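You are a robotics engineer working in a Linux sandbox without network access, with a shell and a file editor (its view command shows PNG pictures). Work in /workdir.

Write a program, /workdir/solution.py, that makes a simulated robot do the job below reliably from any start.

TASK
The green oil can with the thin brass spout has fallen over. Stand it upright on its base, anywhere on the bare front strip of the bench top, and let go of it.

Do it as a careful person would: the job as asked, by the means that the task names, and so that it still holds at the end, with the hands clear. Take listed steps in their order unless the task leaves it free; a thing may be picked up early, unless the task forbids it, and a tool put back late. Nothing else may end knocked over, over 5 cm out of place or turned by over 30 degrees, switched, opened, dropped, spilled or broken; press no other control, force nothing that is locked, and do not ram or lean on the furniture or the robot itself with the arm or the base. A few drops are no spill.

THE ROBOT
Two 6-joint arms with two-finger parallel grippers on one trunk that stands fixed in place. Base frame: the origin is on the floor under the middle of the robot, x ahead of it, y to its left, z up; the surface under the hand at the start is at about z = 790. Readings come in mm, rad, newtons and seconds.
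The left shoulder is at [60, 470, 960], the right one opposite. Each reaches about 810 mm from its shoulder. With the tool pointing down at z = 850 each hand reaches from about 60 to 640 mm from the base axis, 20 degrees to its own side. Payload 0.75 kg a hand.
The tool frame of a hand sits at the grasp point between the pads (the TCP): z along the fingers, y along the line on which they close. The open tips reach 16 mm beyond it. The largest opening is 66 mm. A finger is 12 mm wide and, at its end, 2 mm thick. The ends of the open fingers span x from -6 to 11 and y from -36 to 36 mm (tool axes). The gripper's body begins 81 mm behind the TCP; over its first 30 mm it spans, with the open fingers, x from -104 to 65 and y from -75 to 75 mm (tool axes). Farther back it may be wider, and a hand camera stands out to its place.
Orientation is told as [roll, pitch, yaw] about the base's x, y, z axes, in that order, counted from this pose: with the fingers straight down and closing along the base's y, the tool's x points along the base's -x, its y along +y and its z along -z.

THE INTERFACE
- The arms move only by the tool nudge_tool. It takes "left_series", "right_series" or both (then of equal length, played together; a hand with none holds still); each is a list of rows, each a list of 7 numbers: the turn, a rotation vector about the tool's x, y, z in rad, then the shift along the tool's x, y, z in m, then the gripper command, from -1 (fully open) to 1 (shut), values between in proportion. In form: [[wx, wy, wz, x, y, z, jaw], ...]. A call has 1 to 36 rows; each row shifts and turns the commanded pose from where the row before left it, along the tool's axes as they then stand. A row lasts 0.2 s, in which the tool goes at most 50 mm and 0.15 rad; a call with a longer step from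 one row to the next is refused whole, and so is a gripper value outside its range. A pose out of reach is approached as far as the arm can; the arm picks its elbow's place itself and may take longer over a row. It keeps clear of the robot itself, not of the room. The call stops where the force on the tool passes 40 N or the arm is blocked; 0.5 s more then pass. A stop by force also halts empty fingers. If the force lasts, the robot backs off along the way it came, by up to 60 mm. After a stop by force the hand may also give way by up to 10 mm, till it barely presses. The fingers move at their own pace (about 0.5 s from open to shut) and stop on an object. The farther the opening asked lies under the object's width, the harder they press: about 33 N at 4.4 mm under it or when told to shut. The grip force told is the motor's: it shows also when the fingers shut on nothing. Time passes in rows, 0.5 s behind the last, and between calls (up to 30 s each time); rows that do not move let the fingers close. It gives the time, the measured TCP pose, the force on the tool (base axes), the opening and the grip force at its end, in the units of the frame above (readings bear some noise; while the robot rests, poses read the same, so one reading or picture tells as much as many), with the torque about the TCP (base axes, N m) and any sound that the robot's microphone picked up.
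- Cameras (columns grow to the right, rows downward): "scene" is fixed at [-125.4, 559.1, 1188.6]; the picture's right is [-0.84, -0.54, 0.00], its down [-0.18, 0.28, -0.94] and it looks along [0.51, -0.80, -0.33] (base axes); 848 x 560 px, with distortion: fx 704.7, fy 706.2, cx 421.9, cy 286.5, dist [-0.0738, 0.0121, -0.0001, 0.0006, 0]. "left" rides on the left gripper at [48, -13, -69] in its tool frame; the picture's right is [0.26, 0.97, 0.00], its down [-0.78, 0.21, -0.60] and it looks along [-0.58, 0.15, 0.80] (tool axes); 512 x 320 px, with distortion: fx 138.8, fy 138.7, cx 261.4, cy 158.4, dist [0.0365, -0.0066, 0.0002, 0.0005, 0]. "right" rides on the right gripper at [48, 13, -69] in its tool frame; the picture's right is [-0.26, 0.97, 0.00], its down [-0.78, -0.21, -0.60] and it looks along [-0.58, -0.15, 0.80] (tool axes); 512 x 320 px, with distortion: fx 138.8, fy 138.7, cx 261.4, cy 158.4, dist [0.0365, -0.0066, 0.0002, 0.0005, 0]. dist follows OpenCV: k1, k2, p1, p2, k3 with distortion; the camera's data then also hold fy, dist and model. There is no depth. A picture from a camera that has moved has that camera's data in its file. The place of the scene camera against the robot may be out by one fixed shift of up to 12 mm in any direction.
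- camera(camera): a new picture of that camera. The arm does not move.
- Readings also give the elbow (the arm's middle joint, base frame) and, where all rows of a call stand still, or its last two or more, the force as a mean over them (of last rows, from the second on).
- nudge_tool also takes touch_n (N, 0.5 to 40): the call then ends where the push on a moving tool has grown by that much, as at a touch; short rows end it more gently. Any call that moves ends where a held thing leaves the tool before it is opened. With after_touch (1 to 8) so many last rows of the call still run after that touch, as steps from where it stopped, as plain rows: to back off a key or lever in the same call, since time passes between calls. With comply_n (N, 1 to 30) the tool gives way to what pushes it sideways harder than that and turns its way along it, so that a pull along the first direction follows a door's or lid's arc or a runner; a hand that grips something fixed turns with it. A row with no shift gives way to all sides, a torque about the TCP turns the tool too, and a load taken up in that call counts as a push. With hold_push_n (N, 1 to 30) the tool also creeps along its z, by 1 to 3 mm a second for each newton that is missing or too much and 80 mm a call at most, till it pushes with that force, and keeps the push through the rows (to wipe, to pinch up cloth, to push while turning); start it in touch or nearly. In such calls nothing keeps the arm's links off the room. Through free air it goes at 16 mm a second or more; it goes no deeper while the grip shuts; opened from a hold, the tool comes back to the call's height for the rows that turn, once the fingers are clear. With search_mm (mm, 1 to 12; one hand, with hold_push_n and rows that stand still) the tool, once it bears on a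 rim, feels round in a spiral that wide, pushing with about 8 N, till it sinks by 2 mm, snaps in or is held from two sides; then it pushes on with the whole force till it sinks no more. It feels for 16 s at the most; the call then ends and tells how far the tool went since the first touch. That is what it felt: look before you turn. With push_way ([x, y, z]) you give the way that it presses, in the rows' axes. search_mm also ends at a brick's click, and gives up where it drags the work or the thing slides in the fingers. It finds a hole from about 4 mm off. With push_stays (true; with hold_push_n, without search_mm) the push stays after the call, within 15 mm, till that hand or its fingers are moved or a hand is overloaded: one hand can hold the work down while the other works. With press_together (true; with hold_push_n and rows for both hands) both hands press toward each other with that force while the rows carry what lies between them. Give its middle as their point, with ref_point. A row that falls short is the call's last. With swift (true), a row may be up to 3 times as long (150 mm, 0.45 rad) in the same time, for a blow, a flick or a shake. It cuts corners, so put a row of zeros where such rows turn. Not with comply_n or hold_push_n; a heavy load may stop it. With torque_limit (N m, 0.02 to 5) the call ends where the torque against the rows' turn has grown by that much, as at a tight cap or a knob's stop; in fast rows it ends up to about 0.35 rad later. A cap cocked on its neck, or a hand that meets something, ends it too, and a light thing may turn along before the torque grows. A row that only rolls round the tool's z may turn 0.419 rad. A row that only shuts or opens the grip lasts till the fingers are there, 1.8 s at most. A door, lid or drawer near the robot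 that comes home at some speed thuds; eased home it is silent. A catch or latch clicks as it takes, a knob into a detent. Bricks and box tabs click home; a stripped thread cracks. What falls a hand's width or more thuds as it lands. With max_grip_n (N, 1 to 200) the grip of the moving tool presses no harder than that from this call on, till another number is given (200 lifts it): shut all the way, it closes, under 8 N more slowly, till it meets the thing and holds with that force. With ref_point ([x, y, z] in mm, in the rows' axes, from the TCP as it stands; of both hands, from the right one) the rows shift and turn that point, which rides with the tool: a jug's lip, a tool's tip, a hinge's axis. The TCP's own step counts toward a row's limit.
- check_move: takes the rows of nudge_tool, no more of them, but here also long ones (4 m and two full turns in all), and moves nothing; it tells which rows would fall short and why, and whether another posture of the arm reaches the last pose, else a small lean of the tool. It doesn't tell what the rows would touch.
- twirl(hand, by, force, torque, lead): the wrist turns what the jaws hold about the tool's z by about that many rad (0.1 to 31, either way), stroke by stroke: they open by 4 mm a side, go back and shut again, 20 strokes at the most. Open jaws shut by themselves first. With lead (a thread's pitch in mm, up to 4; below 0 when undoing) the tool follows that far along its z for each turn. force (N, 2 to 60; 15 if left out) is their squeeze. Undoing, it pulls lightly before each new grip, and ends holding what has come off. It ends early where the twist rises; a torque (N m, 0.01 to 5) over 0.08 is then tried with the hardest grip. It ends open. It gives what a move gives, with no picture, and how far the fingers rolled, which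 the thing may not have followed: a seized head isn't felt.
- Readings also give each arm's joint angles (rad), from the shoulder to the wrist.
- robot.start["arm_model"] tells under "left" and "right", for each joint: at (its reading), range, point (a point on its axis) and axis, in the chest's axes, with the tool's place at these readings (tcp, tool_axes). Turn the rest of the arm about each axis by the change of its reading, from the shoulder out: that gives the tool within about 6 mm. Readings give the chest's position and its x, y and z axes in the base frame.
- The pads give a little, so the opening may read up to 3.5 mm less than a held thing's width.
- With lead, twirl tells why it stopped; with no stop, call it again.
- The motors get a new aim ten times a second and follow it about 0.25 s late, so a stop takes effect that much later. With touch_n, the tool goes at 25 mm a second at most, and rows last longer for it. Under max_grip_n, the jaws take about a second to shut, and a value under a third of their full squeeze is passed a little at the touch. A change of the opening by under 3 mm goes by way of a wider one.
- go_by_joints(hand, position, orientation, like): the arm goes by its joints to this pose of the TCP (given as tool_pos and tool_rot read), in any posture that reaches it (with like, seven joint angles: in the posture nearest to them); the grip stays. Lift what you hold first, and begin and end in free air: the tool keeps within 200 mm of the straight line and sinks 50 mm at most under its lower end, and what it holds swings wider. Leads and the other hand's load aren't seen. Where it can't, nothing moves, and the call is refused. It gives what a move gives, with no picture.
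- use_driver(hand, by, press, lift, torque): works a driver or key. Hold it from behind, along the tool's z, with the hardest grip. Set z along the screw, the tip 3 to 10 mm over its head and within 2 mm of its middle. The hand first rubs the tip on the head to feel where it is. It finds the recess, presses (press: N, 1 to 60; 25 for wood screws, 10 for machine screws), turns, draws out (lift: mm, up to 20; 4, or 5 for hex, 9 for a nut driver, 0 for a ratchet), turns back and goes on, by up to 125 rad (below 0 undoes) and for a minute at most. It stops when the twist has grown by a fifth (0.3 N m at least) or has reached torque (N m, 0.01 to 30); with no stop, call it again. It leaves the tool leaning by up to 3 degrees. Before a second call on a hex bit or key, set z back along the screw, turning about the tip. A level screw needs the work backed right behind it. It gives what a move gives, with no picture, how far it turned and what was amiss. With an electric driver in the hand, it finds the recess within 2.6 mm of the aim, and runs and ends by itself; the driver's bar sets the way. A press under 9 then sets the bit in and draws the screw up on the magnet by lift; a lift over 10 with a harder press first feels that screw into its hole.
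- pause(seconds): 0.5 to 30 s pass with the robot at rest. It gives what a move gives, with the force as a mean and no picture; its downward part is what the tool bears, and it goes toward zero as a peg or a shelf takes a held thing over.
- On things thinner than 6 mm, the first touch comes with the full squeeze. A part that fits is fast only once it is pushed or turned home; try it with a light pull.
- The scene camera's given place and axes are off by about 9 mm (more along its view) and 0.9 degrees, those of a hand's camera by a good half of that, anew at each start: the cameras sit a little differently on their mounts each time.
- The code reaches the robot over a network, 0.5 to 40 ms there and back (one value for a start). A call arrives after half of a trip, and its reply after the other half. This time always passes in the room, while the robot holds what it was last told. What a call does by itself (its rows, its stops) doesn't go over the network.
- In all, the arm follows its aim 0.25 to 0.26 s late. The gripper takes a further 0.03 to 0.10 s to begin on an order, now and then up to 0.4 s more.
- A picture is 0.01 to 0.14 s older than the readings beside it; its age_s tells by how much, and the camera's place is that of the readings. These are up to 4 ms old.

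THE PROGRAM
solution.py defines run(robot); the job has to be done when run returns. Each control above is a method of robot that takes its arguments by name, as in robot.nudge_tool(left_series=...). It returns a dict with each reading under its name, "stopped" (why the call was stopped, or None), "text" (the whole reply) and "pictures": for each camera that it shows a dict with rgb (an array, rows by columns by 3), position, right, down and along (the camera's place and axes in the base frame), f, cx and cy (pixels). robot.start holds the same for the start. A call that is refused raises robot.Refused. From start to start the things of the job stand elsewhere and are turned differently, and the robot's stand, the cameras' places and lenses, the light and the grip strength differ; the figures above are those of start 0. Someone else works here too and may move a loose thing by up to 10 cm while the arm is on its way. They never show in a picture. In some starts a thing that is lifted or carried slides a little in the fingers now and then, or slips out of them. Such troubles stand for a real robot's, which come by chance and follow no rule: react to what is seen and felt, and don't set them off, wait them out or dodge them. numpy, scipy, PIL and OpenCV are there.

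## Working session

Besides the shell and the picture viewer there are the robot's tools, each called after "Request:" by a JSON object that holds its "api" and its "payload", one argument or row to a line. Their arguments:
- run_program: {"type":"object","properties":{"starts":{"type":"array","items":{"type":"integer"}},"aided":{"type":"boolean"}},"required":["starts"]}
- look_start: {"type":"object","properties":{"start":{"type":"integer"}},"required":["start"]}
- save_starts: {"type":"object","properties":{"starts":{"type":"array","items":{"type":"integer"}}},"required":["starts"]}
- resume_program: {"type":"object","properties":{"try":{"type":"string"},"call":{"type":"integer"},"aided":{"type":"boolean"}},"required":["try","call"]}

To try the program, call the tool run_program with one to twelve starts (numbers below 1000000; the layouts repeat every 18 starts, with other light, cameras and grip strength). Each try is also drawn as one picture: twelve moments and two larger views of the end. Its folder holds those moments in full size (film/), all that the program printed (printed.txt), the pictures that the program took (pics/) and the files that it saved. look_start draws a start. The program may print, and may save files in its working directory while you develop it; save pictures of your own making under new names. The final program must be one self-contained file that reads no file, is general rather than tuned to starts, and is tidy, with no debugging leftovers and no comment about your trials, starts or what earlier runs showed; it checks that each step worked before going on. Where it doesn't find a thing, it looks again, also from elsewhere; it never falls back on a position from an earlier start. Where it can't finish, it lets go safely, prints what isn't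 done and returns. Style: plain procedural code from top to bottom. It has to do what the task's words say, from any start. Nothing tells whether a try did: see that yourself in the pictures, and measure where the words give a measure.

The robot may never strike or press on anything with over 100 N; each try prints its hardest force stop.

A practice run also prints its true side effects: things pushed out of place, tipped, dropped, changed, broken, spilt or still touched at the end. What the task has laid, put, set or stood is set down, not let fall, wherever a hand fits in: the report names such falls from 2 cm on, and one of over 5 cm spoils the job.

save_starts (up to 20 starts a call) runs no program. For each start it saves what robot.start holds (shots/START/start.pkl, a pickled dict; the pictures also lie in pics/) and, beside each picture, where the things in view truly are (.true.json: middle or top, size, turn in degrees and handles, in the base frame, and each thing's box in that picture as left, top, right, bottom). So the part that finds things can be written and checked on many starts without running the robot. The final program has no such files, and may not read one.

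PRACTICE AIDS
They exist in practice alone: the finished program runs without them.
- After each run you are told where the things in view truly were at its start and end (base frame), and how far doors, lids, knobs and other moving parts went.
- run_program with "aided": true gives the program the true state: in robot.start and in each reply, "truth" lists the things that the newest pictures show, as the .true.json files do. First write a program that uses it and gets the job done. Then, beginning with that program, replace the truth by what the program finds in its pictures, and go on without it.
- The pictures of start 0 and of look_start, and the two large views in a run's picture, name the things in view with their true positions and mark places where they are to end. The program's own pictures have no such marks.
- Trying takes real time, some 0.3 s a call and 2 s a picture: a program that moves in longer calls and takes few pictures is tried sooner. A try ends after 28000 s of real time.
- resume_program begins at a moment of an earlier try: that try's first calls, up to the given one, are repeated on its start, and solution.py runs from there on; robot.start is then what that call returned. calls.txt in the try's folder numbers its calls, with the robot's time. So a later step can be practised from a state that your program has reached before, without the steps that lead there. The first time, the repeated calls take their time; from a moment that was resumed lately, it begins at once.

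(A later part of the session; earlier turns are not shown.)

Request:
{"api": "run_program", "payload": {
  "starts": [720000,720002,720003,720004,720005,720006,720008,720009,720012,720013,720014,720017]
}}

```text
start 720000: the program ran to its end; ended at 55 s after 37 calls; force stops 0; side effects: none; picture: runs/035_start720000/film.png
truly, at the start (base frame, mm): oil can middle [292.0, 140.0, 832.0], turned -82.0 degrees; assembly bench front strip top [360.0, -130.0, 790.0], turned -90.0 degrees; marker pen middle [360.0, -90.0, 799.0], turned -90.0 degrees; cap feed button middle [540.0, -195.0, 840.0], slid to -0.0 (shut 0.0, open 4.0); spring feed button middle [540.0, -247.0, 840.0], slid to -0.0 (shut 0.0, open 4.0); test button middle [540.0, -299.0, 840.0], slid to -0.0 (shut 0.0, open 4.0); belt switch middle [603.0, -195.0, 849.0], turned to 0.0 degrees (shut -50.0, open 50.0); air valve middle [603.0, -259.0, 849.0], turned to 90.0 degrees (shut 0.0, open 90.0); reset button middle [540.0, -351.0, 840.0], slid to -0.0 (shut 0.0, open 4.0); main switch middle [603.0, -323.0, 849.0], turned to 90.0 degrees (shut 0.0, open 90.0); emergency stop middle [598.0, -403.0, 862.0], slid to 0.0 (shut 0.0, open 8.0); tester guard lid middle [724.0, -320.0, 849.0], turned to -0.0 degrees (shut 0.0, open 100.0); wide-bore cylinder body middle [547.0, -502.0, 806.0], turned -90.0 degrees; wide-bore cylinder body middle [603.0, -501.0, 806.0], turned 51.0 degrees
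truly, at the end (base frame, mm): oil can middle [318.0, 123.0, 883.0], turned 8.0 degrees; assembly bench front strip top [360.0, -130.0, 790.0], turned -90.0 degrees; marker pen middle [360.0, -90.0, 799.0], turned -90.0 degrees; fallen cylinder cap middle [667.0, 238.0, 795.0], turned -70.0 degrees; cap feed button middle [540.0, -195.0, 840.0], slid to -0.0 (shut 0.0, open 4.0); spring feed button middle [540.0, -247.0, 840.0], slid to -0.0 (shut 0.0, open 4.0); belt switch middle [603.0, -195.0, 849.0], turned to 0.0 degrees (shut -50.0, open 50.0); test button middle [540.0, -299.0, 840.0], slid to -0.0 (shut 0.0, open 4.0); wide-bore cylinder body middle [773.0, 305.0, 829.0], turned -75.0 degrees; wide piston middle [773.0, 305.0, 831.0], turned -90.0 degrees; air valve middle [603.0, -259.0, 849.0], turned to 90.0 degrees (shut 0.0, open 90.0); reset button middle [540.0, -351.0, 840.0], slid to -0.0 (shut 0.0, open 4.0); spring shuttle middle [805.0, 86.0, 810.0], slid to 0.0 (shut 0.0, open 69.0)
truly, parts that move: cap feed button slides from 0 (shut) to 4 (open) mm: -0 at the start, -0 to -0 on the way, -0 at the end; spring feed button slides from 0 (shut) to 4 (open) mm: -0 at the start, -0 to -0 on the way, -0 at the end; test button slides from 0 (shut) to 4 (open) mm: -0 at the start, -0 to -0 on the way, -0 at the end; belt switch turns from -50 (shut) to 50 (open) degrees: 0 at the start, 0 to 0 on the way, 0 at the end; air valve turns from 0 (shut) to 90 (open) degrees: 90 at the start, 90 to 90 on the way, 90 at the end; reset button slides from 0 (shut) to 4 (open) mm: -0 at the start, -0 to -0 on the way, -0 at the end; main switch turns from 0 (shut) to 90 (open) degrees: 90 at the start, 90 to 90 on the way, 90 at the end; emergency stop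 slides from 0 (shut) to 8 (open) mm: 0 at the start, 0 to 0 on the way, 0 at the end
The oil can stands on the front strip.

start 720002: the program ran to its end; ended at 58 s after 41 calls; force stops 0; side effects: none; picture: runs/035_start720002/film.png
truly, at the start (base frame, mm): oil can middle [292.0, 140.0, 832.0], turned -82.0 degrees; assembly bench front strip top [360.0, -130.0, 790.0], turned -90.0 degrees; marker pen middle [360.0, -217.0, 799.0], turned -90.0 degrees; cap feed button middle [540.0, -195.0, 840.0], slid to -0.0 (shut 0.0, open 4.0); spring feed button middle [540.0, -247.0, 840.0], slid to -0.0 (shut 0.0, open 4.0); test button middle [540.0, -299.0, 840.0], slid to -0.0 (shut 0.0, open 4.0); belt switch middle [603.0, -195.0, 849.0], turned to 0.0 degrees (shut -50.0, open 50.0); reset button middle [540.0, -351.0, 840.0], slid to -0.0 (shut 0.0, open 4.0); air valve middle [603.0, -259.0, 849.0], turned to 90.0 degrees (shut 0.0, open 90.0); fallen cylinder cap middle [666.0, 238.0, 795.0], turned -70.0 degrees; main switch middle [603.0, -323.0, 849.0], turned to 90.0 degrees (shut 0.0, open 90.0); emergency stop middle [598.0, -403.0, 862.0], slid to 0.0 (shut 0.0, open 8.0); wide-bore cylinder body middle [772.0, 305.0, 829.0], turned -75.0 degrees; wide piston middle [773.0, 305.0, 831.0], turned -90.0 degrees
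truly, at the end (base frame, mm): oil can middle [323.0, 111.0, 883.0], turned 15.0 degrees; assembly bench front strip top [360.0, -130.0, 790.0], turned -90.0 degrees; marker pen middle [360.0, -217.0, 799.0], turned -90.0 degrees; fallen cylinder cap middle [666.0, 238.0, 795.0], turned -70.0 degrees; cap feed button middle [540.0, -195.0, 840.0], slid to -0.0 (shut 0.0, open 4.0); spring feed button middle [540.0, -247.0, 840.0], slid to -0.0 (shut 0.0, open 4.0); belt switch middle [603.0, -195.0, 849.0], turned to 0.0 degrees (shut -50.0, open 50.0); test button middle [540.0, -299.0, 840.0], slid to -0.0 (shut 0.0, open 4.0); wide-bore cylinder body middle [772.0, 305.0, 829.0], turned -75.0 degrees; wide piston middle [773.0, 305.0, 831.0], turned -90.0 degrees; air valve middle [603.0, -259.0, 849.0], turned to 90.0 degrees (shut 0.0, open 90.0); reset button middle [540.0, -351.0, 840.0], slid to -0.0 (shut 0.0, open 4.0); main switch middle [603.0, -323.0, 849.0], turned to 90.0 degrees (shut 0.0, open 90.0); spring shuttle middle [805.0, 86.0, 810.0], slid to 0.0 (shut 0.0, open 69.0)
truly, parts that move: cap feed button slides from 0 (shut) to 4 (open) mm: -0 at the start, -0 to -0 on the way, -0 at the end; spring feed button slides from 0 (shut) to 4 (open) mm: -0 at the start, -0 to -0 on the way, -0 at the end; test button slides from 0 (shut) to 4 (open) mm: -0 at the start, -0 to -0 on the way, -0 at the end; belt switch turns from -50 (shut) to 50 (open) degrees: 0 at the start, 0 to 0 on the way, 0 at the end; reset button slides from 0 (shut) to 4 (open) mm: -0 at the start, -0 to -0 on the way, -0 at the end; air valve turns from 0 (shut) to 90 (open) degrees: 90 at the start, 90 to 90 on the way, 90 at the end; main switch turns from 0 (shut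) to 90 (open) degrees: 90 at the start, 90 to 90 on the way, 90 at the end; emergency stop slides from 0 (shut) to 8 (open) mm: 0 at the start, 0 to 0 on the way, 0 at the end
The oil can stands on the front strip.

start 720003: the program ran to its end; ended at 61 s after 40 calls; force stops 0; side effects: none; picture: runs/035_start720003/film.png
truly, at the start (base frame, mm): oil can middle [292.0, 90.0, 832.0], turned -82.0 degrees; assembly bench front strip top [360.0, -180.0, 790.0], turned -90.0 degrees; marker pen middle [282.0, -182.0, 799.0], turned -90.0 degrees; cap feed button middle [540.0, -245.0, 840.0], slid to -0.0 (shut 0.0, open 4.0); spring feed button middle [540.0, -297.0, 840.0], slid to -0.0 (shut 0.0, open 4.0); test button middle [540.0, -349.0, 840.0], slid to -0.0 (shut 0.0, open 4.0); belt switch middle [603.0, -245.0, 849.0], turned to 0.0 degrees (shut -50.0, open 50.0); air valve middle [603.0, -309.0, 849.0], turned to 90.0 degrees (shut 0.0, open 90.0); reset button middle [540.0, -401.0, 840.0], slid to -0.0 (shut 0.0, open 4.0); fallen cylinder cap middle [667.0, 188.0, 795.0], turned -70.0 degrees; main switch middle [603.0, -373.0, 849.0], turned to 90.0 degrees (shut 0.0, open 90.0)
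truly, at the end (base frame, mm): oil can middle [367.0, 89.0, 883.0], turned -151.0 degrees; assembly bench front strip top [360.0, -180.0, 790.0], turned -90.0 degrees; marker pen middle [282.0, -182.0, 799.0], turned -90.0 degrees; belt switch middle [603.0, -245.0, 849.0], turned to 0.0 degrees (shut -50.0, open 50.0); air valve middle [603.0, -309.0, 849.0], turned to 90.0 degrees (shut 0.0, open 90.0); fallen cylinder cap middle [667.0, 188.0, 795.0], turned -70.0 degrees
truly, parts that move: cap feed button slides from 0 (shut) to 4 (open) mm: -0 at the start, -0 to -0 on the way, -0 at the end; spring feed button slides from 0 (shut) to 4 (open) mm: -0 at the start, -0 to -0 on the way, -0 at the end; test button slides from 0 (shut) to 4 (open) mm: -0 at the start, -0 to -0 on the way, -0 at the end; belt switch turns from -50 (shut) to 50 (open) degrees: 0 at the start, 0 to 0 on the way, 0 at the end; air valve turns from 0 (shut) to 90 (open) degrees: 90 at the start, 90 to 90 on the way, 90 at the end; reset button slides from 0 (shut) to 4 (open) mm: -0 at the start, -0 to -0 on the way, -0 at the end; main switch turns from 0 (shut) to 90 (open) degrees: 90 at the start, 90 to 90 on the way, 90 at the end
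The oil can stands on the front strip.

start 720004: the program ran to its end; ended at 53 s after 38 calls; force stops 0; side effects: none; picture: runs/035_start720004/film.png
truly, at the start (base frame, mm): oil can middle [342.0, 140.0, 832.0], turned -82.0 degrees; assembly bench front strip top [410.0, -130.0, 790.0], turned -90.0 degrees; marker pen middle [410.0, -91.0, 799.0], turned -90.0 degrees; cap feed button middle [590.0, -195.0, 840.0], slid to -0.0 (shut 0.0, open 4.0); spring feed button middle [590.0, -247.0, 840.0], slid to -0.0 (shut 0.0, open 4.0); test button middle [590.0, -299.0, 840.0], slid to -0.0 (shut 0.0, open 4.0); reset button middle [590.0, -351.0, 840.0], slid to -0.0 (shut 0.0, open 4.0); belt switch middle [653.0, -195.0, 849.0], turned to 0.0 degrees (shut -50.0, open 50.0); air valve middle [653.0, -259.0, 849.0], turned to 90.0 degrees (shut 0.0, open 90.0); main switch middle [653.0, -323.0, 849.0], turned to 90.0 degrees (shut 0.0, open 90.0); emergency stop middle [648.0, -403.0, 862.0], slid to 0.0 (shut 0.0, open 8.0); wide-bore cylinder body middle [597.0, -502.0, 806.0], turned -90.0 degrees
truly, at the end (base frame, mm): oil can middle [398.0, 114.0, 883.0], turned 8.0 degrees; assembly bench front strip top [410.0, -130.0, 790.0], turned -90.0 degrees; marker pen middle [410.0, -91.0, 799.0], turned -90.0 degrees; fallen cylinder cap middle [717.0, 238.0, 795.0], turned -70.0 degrees; cap feed button middle [590.0, -195.0, 840.0], slid to -0.0 (shut 0.0, open 4.0); wide-bore cylinder body middle [823.0, 305.0, 829.0], turned -75.0 degrees; spring shuttle middle [855.0, 86.0, 810.0], slid to 0.0 (shut 0.0, open 69.0)
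truly, parts that move: cap feed button slides from 0 (shut) to 4 (open) mm: -0 at the start, -0 to -0 on the way, -0 at the end; spring feed button slides from 0 (shut) to 4 (open) mm: -0 at the start, -0 to -0 on the way, -0 at the end; test button slides from 0 (shut) to 4 (open) mm: -0 at the start, -0 to -0 on the way, -0 at the end; reset button slides from 0 (shut) to 4 (open) mm: -0 at the start, -0 to -0 on the way, -0 at the end; belt switch turns from -50 (shut) to 50 (open) degrees: 0 at the start, 0 to 0 on the way, 0 at the end; air valve turns from 0 (shut) to 90 (open) degrees: 90 at the start, 90 to 90 on the way, 90 at the end; main switch turns from 0 (shut) to 90 (open) degrees: 90 at the start, 90 to 90 on the way, 90 at the end; emergency stop slides from 0 (shut) to 8 (open) mm: 0 at the start, 0 to 0 on the way, 0 at the end
The oil can stands on the front strip.

start 720005: the program ran to its end; ended at 67 s after 44 calls; force stops 0; side effects: none; picture: runs/035_start720005/film.png
truly, at the start (base frame, mm): oil can middle [342.0, 90.0, 832.0], turned -82.0 degrees; assembly bench front strip top [410.0, -180.0, 790.0], turned -90.0 degrees; marker pen middle [410.0, -358.0, 799.0], turned -90.0 degrees; cap feed button middle [590.0, -245.0, 840.0], slid to -0.0 (shut 0.0, open 4.0); spring feed button middle [590.0, -297.0, 840.0], slid to -0.0 (shut 0.0, open 4.0); test button middle [590.0, -349.0, 840.0], slid to -0.0 (shut 0.0, open 4.0); belt switch middle [653.0, -245.0, 849.0], turned to 0.0 degrees (shut -50.0, open 50.0); reset button middle [590.0, -401.0, 840.0], slid to -0.0 (shut 0.0, open 4.0); air valve middle [653.0, -309.0, 849.0], turned to 90.0 degrees (shut 0.0, open 90.0); fallen cylinder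 cap middle [717.0, 188.0, 795.0], turned -70.0 degrees
truly, at the end (base frame, mm): oil can middle [438.0, 84.0, 883.0], turned -163.0 degrees; assembly bench front strip top [410.0, -180.0, 790.0], turned -90.0 degrees; marker pen middle [410.0, -358.0, 799.0], turned -90.0 degrees; belt switch middle [653.0, -245.0, 849.0], turned to 0.0 degrees (shut -50.0, open 50.0); air valve middle [653.0, -309.0, 849.0], turned to 90.0 degrees (shut 0.0, open 90.0); fallen cylinder cap middle [717.0, 188.0, 795.0], turned -70.0 degrees
truly, parts that move: cap feed button slides from 0 (shut) to 4 (open) mm: -0 at the start, -0 to -0 on the way, -0 at the end; spring feed button slides from 0 (shut) to 4 (open) mm: -0 at the start, -0 to -0 on the way, -0 at the end; test button slides from 0 (shut) to 4 (open) mm: -0 at the start, -0 to -0 on the way, -0 at the end; belt switch turns from -50 (shut) to 50 (open) degrees: 0 at the start, 0 to 0 on the way, 0 at the end; reset button slides from 0 (shut) to 4 (open) mm: -0 at the start, -0 to -0 on the way, -0 at the end; air valve turns from 0 (shut) to 90 (open) degrees: 90 at the start, 90 to 90 on the way, 90 at the end; main switch turns from 0 (shut) to 90 (open) degrees: 90 at the start, 90 to 90 on the way, 90 at the end; emergency stop slides from 0 (shut) to 8 (open) mm: 0 at the start, 0 to 0 on the way, 0 at the end
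The oil can stands on the front strip.

start 720006: the program ran to its end; ended at 54 s after 40 calls; force stops 0; side effects: none; picture: runs/035_start720006/film.png
truly, at the start (base frame, mm): oil can middle [292.0, 140.0, 832.0], turned -82.0 degrees; assembly bench front strip top [360.0, -130.0, 790.0], turned -90.0 degrees; marker pen middle [360.0, -269.0, 799.0], turned -90.0 degrees; cap feed button middle [540.0, -195.0, 840.0], slid to -0.0 (shut 0.0, open 4.0); spring feed button middle [540.0, -247.0, 840.0], slid to -0.0 (shut 0.0, open 4.0); test button middle [540.0, -299.0, 840.0], slid to -0.0 (shut 0.0, open 4.0); belt switch middle [603.0, -195.0, 849.0], turned to 0.0 degrees (shut -50.0, open 50.0); air valve middle [603.0, -259.0, 849.0], turned to 90.0 degrees (shut 0.0, open 90.0); reset button middle [540.0, -351.0, 840.0], slid to -0.0 (shut 0.0, open 4.0)
truly, at the end (base frame, mm): oil can middle [338.0, 123.0, 883.0], turned 2.0 degrees; assembly bench front strip top [360.0, -130.0, 790.0], turned -90.0 degrees; fallen cylinder cap middle [666.0, 238.0, 795.0], turned -70.0 degrees; marker pen middle [360.0, -269.0, 799.0], turned -90.0 degrees; belt switch middle [603.0, -195.0, 849.0], turned to 0.0 degrees (shut -50.0, open 50.0); wide-bore cylinder body middle [772.0, 305.0, 829.0], turned -75.0 degrees; air valve middle [603.0, -259.0, 849.0], turned to 90.0 degrees (shut 0.0, open 90.0); spring shuttle middle [805.0, 86.0, 810.0], slid to 0.0 (shut 0.0, open 69.0); main switch middle [603.0, -323.0, 849.0], turned to 90.0 degrees (shut 0.0, open 90.0)
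truly, parts that move: cap feed button slides from 0 (shut) to 4 (open) mm: -0 at the start, -0 to -0 on the way, -0 at the end; spring feed button slides from 0 (shut) to 4 (open) mm: -0 at the start, -0 to -0 on the way, -0 at the end; test button slides from 0 (shut) to 4 (open) mm: -0 at the start, -0 to -0 on the way, -0 at the end; belt switch turns from -50 (shut) to 50 (open) degrees: 0 at the start, 0 to 0 on the way, 0 at the end; air valve turns from 0 (shut) to 90 (open) degrees: 90 at the start, 90 to 90 on the way, 90 at the end; reset button slides from 0 (shut) to 4 (open) mm: -0 at the start, -0 to -0 on the way, -0 at the end; main switch turns from 0 (shut) to 90 (open) degrees: 90 at the start, 90 to 90 on the way, 90 at the end; emergency stop slides from 0 (shut) to 8 (open) mm: 0 at the start, 0 to 0 on the way, 0 at the end
The oil can stands on the front strip.

start 720008: the program ran to its end; ended at 70 s after 46 calls; force stops 0; side effects: none; picture: runs/035_start720008/film.png
truly, at the start (base frame, mm): oil can middle [292.0, 190.0, 832.0], turned -82.0 degrees; assembly bench front strip top [360.0, -80.0, 790.0], turned -90.0 degrees; marker pen middle [360.0, -241.0, 799.0], turned -90.0 degrees; cap feed button middle [540.0, -145.0, 840.0], slid to -0.0 (shut 0.0, open 4.0); spring feed button middle [540.0, -197.0, 840.0], slid to -0.0 (shut 0.0, open 4.0); test button middle [540.0, -249.0, 840.0], slid to -0.0 (shut 0.0, open 4.0); belt switch middle [603.0, -145.0, 849.0], turned to 0.0 degrees (shut -50.0, open 50.0); reset button middle [540.0, -301.0, 840.0], slid to -0.0 (shut 0.0, open 4.0); air valve middle [603.0, -209.0, 849.0], turned to 90.0 degrees (shut 0.0, open 90.0); main switch middle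 [603.0, -273.0, 849.0], turned to 90.0 degrees (shut 0.0, open 90.0)
truly, at the end (base frame, mm): oil can middle [318.0, 176.0, 883.0], turned 17.0 degrees; assembly bench front strip top [360.0, -80.0, 790.0], turned -90.0 degrees; fallen cylinder cap middle [667.0, 288.0, 795.0], turned -70.0 degrees; cap feed button middle [540.0, -145.0, 840.0], slid to -0.0 (shut 0.0, open 4.0); marker pen middle [360.0, -241.0, 799.0], turned -90.0 degrees; spring feed button middle [540.0, -197.0, 840.0], slid to -0.0 (shut 0.0, open 4.0); belt switch middle [603.0, -145.0, 849.0], turned to 0.0 degrees (shut -50.0, open 50.0); test button middle [540.0, -249.0, 840.0], slid to -0.0 (shut 0.0, open 4.0); wide-bore cylinder body middle [773.0, 355.0, 829.0], turned -75.0 degrees; air valve middle [603.0, -209.0, 849.0], turned to 90.0 degrees (shut 0.0, open 90.0); reset button middle [540.0, -301.0, 840.0], slid to -0.0 (shut 0.0, open 4.0)
truly, parts that move: cap feed button slides from 0 (shut) to 4 (open) mm: -0 at the start, -0 to -0 on the way, -0 at the end; spring feed button slides from 0 (shut) to 4 (open) mm: -0 at the start, -0 to -0 on the way, -0 at the end; test button slides from 0 (shut) to 4 (open) mm: -0 at the start, -0 to -0 on the way, -0 at the end; belt switch turns from -50 (shut) to 50 (open) degrees: 0 at the start, 0 to 0 on the way, 0 at the end; reset button slides from 0 (shut) to 4 (open) mm: -0 at the start, -0 to -0 on the way, -0 at the end; air valve turns from 0 (shut) to 90 (open) degrees: 90 at the start, 90 to 90 on the way, 90 at the end; main switch turns from 0 (shut) to 90 (open) degrees: 90 at the start, 90 to 90 on the way, 90 at the end; emergency stop slides from 0 (shut) to 8 (open) mm: 0 at the start, 0 to 0 on the way,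 0 at the end
The oil can stands on the front strip.

start 720009: the program ran to its end; ended at 58 s after 42 calls; force stops 0; side effects: none; picture: runs/035_start720009/film.png
truly, at the start (base frame, mm): oil can middle [292.0, 140.0, 832.0], turned -82.0 degrees; assembly bench front strip top [360.0, -130.0, 790.0], turned -90.0 degrees; cap feed button middle [540.0, -195.0, 840.0], slid to -0.0 (shut 0.0, open 4.0); spring feed button middle [540.0, -247.0, 840.0], slid to -0.0 (shut 0.0, open 4.0); marker pen middle [360.0, -83.0, 799.0], turned -90.0 degrees; test button middle [540.0, -299.0, 840.0], slid to -0.0 (shut 0.0, open 4.0); reset button middle [540.0, -351.0, 840.0], slid to -0.0 (shut 0.0, open 4.0); belt switch middle [603.0, -195.0, 849.0], turned to 0.0 degrees (shut -50.0, open 50.0); air valve middle [603.0, -259.0, 849.0], turned to 90.0 degrees (shut 0.0, open 90.0); main switch middle [603.0, -323.0, 849.0], turned to 90.0 degrees (shut 0.0, open 90.0); wide-bore cylinder body middle [547.0, -502.0, 806.0], turned -90.0 degrees; tester guard lid middle [724.0, -320.0, 849.0], turned to -0.0 degrees (shut 0.0, open 100.0); fallen cylinder cap middle [667.0, 238.0, 795.0], turned -70.0 degrees
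truly, at the end (base frame, mm): oil can middle [347.0, 120.0, 883.0], turned 8.0 degrees; assembly bench front strip top [360.0, -130.0, 790.0], turned -90.0 degrees; marker pen middle [360.0, -83.0, 799.0], turned -90.0 degrees; fallen cylinder cap middle [667.0, 238.0, 795.0], turned -70.0 degrees; cap feed button middle [540.0, -195.0, 840.0], slid to -0.0 (shut 0.0, open 4.0); spring feed button middle [540.0, -247.0, 840.0], slid to -0.0 (shut 0.0, open 4.0); wide-bore cylinder body middle [773.0, 305.0, 829.0], turned -75.0 degrees; belt switch middle [603.0, -195.0, 849.0], turned to 0.0 degrees (shut -50.0, open 50.0); air valve middle [603.0, -259.0, 849.0], turned to 90.0 degrees (shut 0.0, open 90.0); spring shuttle middle [805.0, 86.0, 810.0], slid to 0.0 (shut 0.0, open 69.0)
truly, parts that move: cap feed button slides from 0 (shut) to 4 (open) mm: -0 at the start, -0 to -0 on the way, -0 at the end; spring feed button slides from 0 (shut) to 4 (open) mm: -0 at the start, -0 to -0 on the way, -0 at the end; test button slides from 0 (shut) to 4 (open) mm: -0 at the start, -0 to -0 on the way, -0 at the end; reset button slides from 0 (shut) to 4 (open) mm: -0 at the start, -0 to -0 on the way, -0 at the end; belt switch turns from -50 (shut) to 50 (open) degrees: 0 at the start, 0 to 0 on the way, 0 at the end; air valve turns from 0 (shut) to 90 (open) degrees: 90 at the start, 90 to 90 on the way, 90 at the end; main switch turns from 0 (shut) to 90 (open) degrees: 90 at the start, 90 to 90 on the way, 90 at the end; tester guard lid turns from 0 (shut) to 100 (open) degrees: -0 at the start, -0 to -0 on the way, -0 at the end
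The oil can stands on the front strip.

start 720012: the program ran to its end; ended at 57 s after 41 calls; force stops 0; side effects: none; picture: runs/035_start720012/film.png
truly, at the start (base frame, mm): oil can middle [342.0, 140.0, 832.0], turned -82.0 degrees; assembly bench front strip top [410.0, -130.0, 790.0], turned -90.0 degrees; marker pen middle [410.0, -82.0, 799.0], turned -90.0 degrees; cap feed button middle [590.0, -195.0, 840.0], slid to -0.0 (shut 0.0, open 4.0); spring feed button middle [590.0, -247.0, 840.0], slid to -0.0 (shut 0.0, open 4.0); test button middle [590.0, -299.0, 840.0], slid to -0.0 (shut 0.0, open 4.0); belt switch middle [653.0, -195.0, 849.0], turned to 0.0 degrees (shut -50.0, open 50.0); reset button middle [590.0, -351.0, 840.0], slid to -0.0 (shut 0.0, open 4.0); air valve middle [653.0, -259.0, 849.0], turned to 90.0 degrees (shut 0.0, open 90.0); main switch middle [653.0, -323.0, 849.0], turned to 90.0 degrees (shut 0.0, open 90.0); fallen cylinder cap middle [716.0, 238.0, 795.0], turned -70.0 degrees
truly, at the end (base frame, mm): oil can middle [371.0, 119.0, 883.0], turned 3.0 degrees; assembly bench front strip top [410.0, -130.0, 790.0], turned -90.0 degrees; marker pen middle [410.0, -82.0, 799.0], turned -90.0 degrees; fallen cylinder cap middle [716.0, 238.0, 795.0], turned -70.0 degrees; wide-bore cylinder body middle [822.0, 305.0, 829.0], turned -75.0 degrees; spring shuttle middle [855.0, 86.0, 810.0], slid to 0.0 (shut 0.0, open 69.0)
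truly, parts that move: cap feed button slides from 0 (shut) to 4 (open) mm: -0 at the start, -0 to -0 on the way, -0 at the end; spring feed button slides from 0 (shut) to 4 (open) mm: -0 at the start, -0 to -0 on the way, -0 at the end; test button slides from 0 (shut) to 4 (open) mm: -0 at the start, -0 to -0 on the way, -0 at the end; belt switch turns from -50 (shut) to 50 (open) degrees: 0 at the start, 0 to 0 on the way, 0 at the end; reset button slides from 0 (shut) to 4 (open) mm: -0 at the start, -0 to -0 on the way, -0 at the end; air valve turns from 0 (shut) to 90 (open) degrees: 90 at the start, 90 to 90 on the way, 90 at the end; main switch turns from 0 (shut) to 90 (open) degrees: 90 at the start, 90 to 90 on the way, 90 at the end; emergency stop slides from 0 (shut) to 8 (open) mm: 0 at the start, 0 to 0 on the way, 0 at the end
The oil can stands on the front strip.

start 720013: the program ran to its end; ended at 66 s after 45 calls; force stops 0; side effects: none; picture: runs/035_start720013/film.png
truly, at the start (base frame, mm): oil can middle [347.0, 136.0, 832.0], turned -95.0 degrees; assembly bench front strip top [410.0, -130.0, 790.0], turned -90.0 degrees; marker pen middle [429.0, -106.0, 799.0], turned -95.0 degrees; cap feed button middle [590.0, -195.0, 840.0], slid to -0.0 (shut 0.0, open 4.0); spring feed button middle [590.0, -247.0, 840.0], slid to -0.0 (shut 0.0, open 4.0); test button middle [590.0, -299.0, 840.0], slid to -0.0 (shut 0.0, open 4.0); belt switch middle [653.0, -195.0, 849.0], turned to 0.0 degrees (shut -50.0, open 50.0); reset button middle [590.0, -351.0, 840.0], slid to -0.0 (shut 0.0, open 4.0); air valve middle [653.0, -259.0, 849.0], turned to 90.0 degrees (shut 0.0, open 90.0); main switch middle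 [653.0, -323.0, 849.0], turned to 90.0 degrees (shut 0.0, open 90.0); emergency stop middle [648.0, -403.0, 862.0], slid to 0.0 (shut 0.0, open 8.0)
truly, at the end (base frame, mm): oil can middle [397.0, 98.0, 883.0], turned 12.0 degrees; assembly bench front strip top [410.0, -130.0, 790.0], turned -90.0 degrees; marker pen middle [429.0, -106.0, 799.0], turned -95.0 degrees; fallen cylinder cap middle [717.0, 238.0, 795.0], turned -70.0 degrees; cap feed button middle [590.0, -195.0, 840.0], slid to -0.0 (shut 0.0, open 4.0); spring feed button middle [590.0, -247.0, 840.0], slid to -0.0 (shut 0.0, open 4.0); belt switch middle [653.0, -195.0, 849.0], turned to 0.0 degrees (shut -50.0, open 50.0); test button middle [590.0, -299.0, 840.0], slid to -0.0 (shut 0.0, open 4.0); wide-bore cylinder body middle [823.0, 305.0, 829.0], turned -75.0 degrees; spring shuttle middle [855.0, 86.0, 810.0], slid to 0.0 (shut 0.0, open 69.0)
truly, parts that move: cap feed button slides from 0 (shut) to 4 (open) mm: -0 at the start, -0 to -0 on the way, -0 at the end; spring feed button slides from 0 (shut) to 4 (open) mm: -0 at the start, -0 to -0 on the way, -0 at the end; test button slides from 0 (shut) to 4 (open) mm: -0 at the start, -0 to -0 on the way, -0 at the end; belt switch turns from -50 (shut) to 50 (open) degrees: 0 at the start, 0 to 0 on the way, 0 at the end; reset button slides from 0 (shut) to 4 (open) mm: -0 at the start, -0 to -0 on the way, -0 at the end; air valve turns from 0 (shut) to 90 (open) degrees: 90 at the start, 90 to 90 on the way, 90 at the end; main switch turns from 0 (shut) to 90 (open) degrees: 90 at the start, 90 to 90 on the way, 90 at the end; emergency stop slides from 0 (shut) to 8 (open) mm: 0 at the start, 0 to 0 on the way, 0 at the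 end
The oil can stands on the front strip.

start 720014: the program ran to its end; ended at 52 s after 36 calls; force stops 0; side effects: none; picture: runs/035_start720014/film.png
truly, at the start (base frame, mm): oil can middle [292.0, 140.0, 832.0], turned -82.0 degrees; assembly bench front strip top [360.0, -130.0, 790.0], turned -90.0 degrees; marker pen middle [360.0, -274.0, 799.0], turned -90.0 degrees; cap feed button middle [540.0, -195.0, 840.0], slid to -0.0 (shut 0.0, open 4.0); spring feed button middle [540.0, -247.0, 840.0], slid to -0.0 (shut 0.0, open 4.0); test button middle [540.0, -299.0, 840.0], slid to -0.0 (shut 0.0, open 4.0); belt switch middle [603.0, -195.0, 849.0], turned to 0.0 degrees (shut -50.0, open 50.0); air valve middle [603.0, -259.0, 849.0], turned to 90.0 degrees (shut 0.0, open 90.0); main switch middle [603.0, -323.0, 849.0], turned to 90.0 degrees (shut 0.0, open 90.0); tester guard lid middle [724.0, -320.0, 849.0], turned to -0.0 degrees (shut 0.0, open 100.0); wide-bore cylinder body middle [603.0, -501.0, 806.0], turned 51.0 degrees
truly, at the end (base frame, mm): oil can middle [327.0, 113.0, 883.0], turned 9.0 degrees; assembly bench front strip top [360.0, -130.0, 790.0], turned -90.0 degrees; fallen cylinder cap middle [666.0, 238.0, 795.0], turned -70.0 degrees; marker pen middle [360.0, -274.0, 799.0], turned -90.0 degrees; spring feed button middle [540.0, -247.0, 840.0], slid to -0.0 (shut 0.0, open 4.0); test button middle [540.0, -299.0, 840.0], slid to -0.0 (shut 0.0, open 4.0); wide-bore cylinder body middle [772.0, 305.0, 829.0], turned -75.0 degrees; coil spring middle [805.0, 127.0, 819.0], turned -90.0 degrees; spring shuttle middle [805.0, 86.0, 810.0], slid to 0.0 (shut 0.0, open 69.0)
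truly, parts that move: cap feed button slides from 0 (shut) to 4 (open) mm: -0 at the start, -0 to -0 on the way, -0 at the end; spring feed button slides from 0 (shut) to 4 (open) mm: -0 at the start, -0 to -0 on the way, -0 at the end; test button slides from 0 (shut) to 4 (open) mm: -0 at the start, -0 to -0 on the way, -0 at the end; belt switch turns from -50 (shut) to 50 (open) degrees: 0 at the start, 0 to 0 on the way, 0 at the end; air valve turns from 0 (shut) to 90 (open) degrees: 90 at the start, 90 to 90 on the way, 90 at the end; main switch turns from 0 (shut) to 90 (open) degrees: 90 at the start, 90 to 90 on the way, 90 at the end; tester guard lid turns from 0 (shut) to 100 (open) degrees: -0 at the start, -0 to -0 on the way, -0 at the end; spring shuttle slides from 0 (shut) to 69 (open) mm: 0 at the start, 0 to 0 on the way, 0 at the end
The oil can stands on the front strip.

start 720017: the program ran to its end; ended at 60 s after 38 calls; force stops 0; side effects: none; picture: runs/035_start720017/film.png
truly, at the start (base frame, mm): oil can middle [342.0, 140.0, 832.0], turned -82.0 degrees; assembly bench front strip top [410.0, -130.0, 790.0], turned -90.0 degrees; marker pen middle [410.0, -272.0, 799.0], turned -90.0 degrees; cap feed button middle [590.0, -195.0, 840.0], slid to -0.0 (shut 0.0, open 4.0); spring feed button middle [590.0, -247.0, 840.0], slid to -0.0 (shut 0.0, open 4.0); test button middle [590.0, -299.0, 840.0], slid to -0.0 (shut 0.0, open 4.0); belt switch middle [653.0, -195.0, 849.0], turned to 0.0 degrees (shut -50.0, open 50.0); reset button middle [590.0, -351.0, 840.0], slid to -0.0 (shut 0.0, open 4.0); air valve middle [653.0, -259.0, 849.0], turned to 90.0 degrees (shut 0.0, open 90.0); main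 switch middle [653.0, -323.0, 849.0], turned to 90.0 degrees (shut 0.0, open 90.0); emergency stop middle [648.0, -403.0, 862.0], slid to 0.0 (shut 0.0, open 8.0)
truly, at the end (base frame, mm): oil can middle [379.0, 128.0, 883.0], turned 7.0 degrees; assembly bench front strip top [410.0, -130.0, 790.0], turned -90.0 degrees; fallen cylinder cap middle [717.0, 238.0, 795.0], turned -70.0 degrees; marker pen middle [410.0, -272.0, 799.0], turned -90.0 degrees; cap feed button middle [590.0, -195.0, 840.0], slid to -0.0 (shut 0.0, open 4.0); spring feed button middle [590.0, -247.0, 840.0], slid to -0.0 (shut 0.0, open 4.0); wide-bore cylinder body middle [823.0, 305.0, 829.0], turned -75.0 degrees; test button middle [590.0, -299.0, 840.0], slid to -0.0 (shut 0.0, open 4.0); spring shuttle middle [855.0, 86.0, 810.0], slid to 0.0 (shut 0.0, open 69.0); reset button middle [590.0, -351.0, 840.0], slid to -0.0 (shut 0.0, open 4.0)
truly, parts that move: cap feed button slides from 0 (shut) to 4 (open) mm: -0 at the start, -0 to -0 on the way, -0 at the end; spring feed button slides from 0 (shut) to 4 (open) mm: -0 at the start, -0 to -0 on the way, -0 at the end; test button slides from 0 (shut) to 4 (open) mm: -0 at the start, -0 to -0 on the way, -0 at the end; belt switch turns from -50 (shut) to 50 (open) degrees: 0 at the start, 0 to 0 on the way, 0 at the end; reset button slides from 0 (shut) to 4 (open) mm: -0 at the start, -0 to -0 on the way, -0 at the end; air valve turns from 0 (shut) to 90 (open) degrees: 90 at the start, 90 to 90 on the way, 90 at the end; main switch turns from 0 (shut) to 90 (open) degrees: 90 at the start, 90 to 90 on the way, 90 at the end; emergency stop slides from 0 (shut) to 8 (open) mm: 0 at the start, 0 to 0 on the way, 0 at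 the end
The oil can stands on the front strip.
```

```bash
cd /workdir; md5sum solution.py; cp solution.py dev/final_v3.py; ls runs | tail -14 | tr '\n' ' '; echo
for d in runs/035_*; do echo "$d: $(awk '{printf "%s", substr($4,1,1)}' $d/calls.txt)  | $(cat $d/printed.txt)"; done
python3 - <<'E'
from PIL import Image, ImageDraw
import glob
ds=sorted(glob.glob('/workdir/runs/035_*'))
W=Image.new('RGB',(4*480,3*320))
for i,d in enumerate(ds):
    f=sorted(glob.glob(d+'/film/*.png'))[-1]
    im=Image.open(f).convert('RGB').resize((480,320))
    ImageDraw.Draw(im).text((5,5),d.split('start')[-1],fill=(255,0,0))
    W.paste(im,(480*(i%4),320*(i//4)))
W.save('/workdir/dev/ends_035.png')
E
```

```text
f02802a4ffb90f8114d4a54096d058a5  solution.py
033_start540003 034_start540003 035_start720000 035_start720002 035_start720003 035_start720004 035_start720005 035_start720006 035_start720008 035_start720009 035_start720012 035_start720013 035_start720014 035_start720017 
runs/035_start720000: nncncncncncnnnnnnnnccpnnnnnnnnnnnnncc  | The oil can stands on the front strip.
runs/035_start720002: nncncncncncnnnnnnccpnnccpnnnnnnnnnnnnnncc  | The oil can stands on the front strip.
runs/035_start720003: nncnncncncncnnnnnnccpnnnccpnnnnnnnnnnncc  | The oil can stands on the front strip.
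runs/035_start720004: nncncncncncnnnnnnnnccpnnnnnnnnnnnnnncc  | The oil can stands on the front strip.
runs/035_start720005: nncnncnncncncnnnnnnccpnnccpnnnnnnnnnnnnnnncc  | The oil can stands on the front strip.
runs/035_start720006: nncncncnncncnnnnnnnnccpnnnnnnnnnnnnnnncc  | The oil can stands on the front strip.
runs/035_start720008: nncncnncncncnnnnnnccpnnccpnnnnnnnnnnnnnnnnnncc  | The oil can stands on the front strip.
runs/035_start720009: nncncncncncnnnnnnnccpnnccpnnnnnnnnnnnnnncc  | The oil can stands on the front strip.
runs/035_start720012: nncncncncncnnnnnnnccpnnccpnnnnnnnnnnnnncc  | The oil can stands on the front strip.
runs/035_start720013: nncncnncncncnnnnnnccpnnnccpnnnnnnnnnnnnnnnncc  | The oil can stands on the front strip.
runs/035_start720014: nncncncncncnnnnnnccpnnnnnnnnnnnnnncc  | The oil can stands on the front strip.
runs/035_start720017: nncncncnncnncnnnnnnnnccpnnnnnnnnnnnncc  | The oil can stands on the front strip.
```

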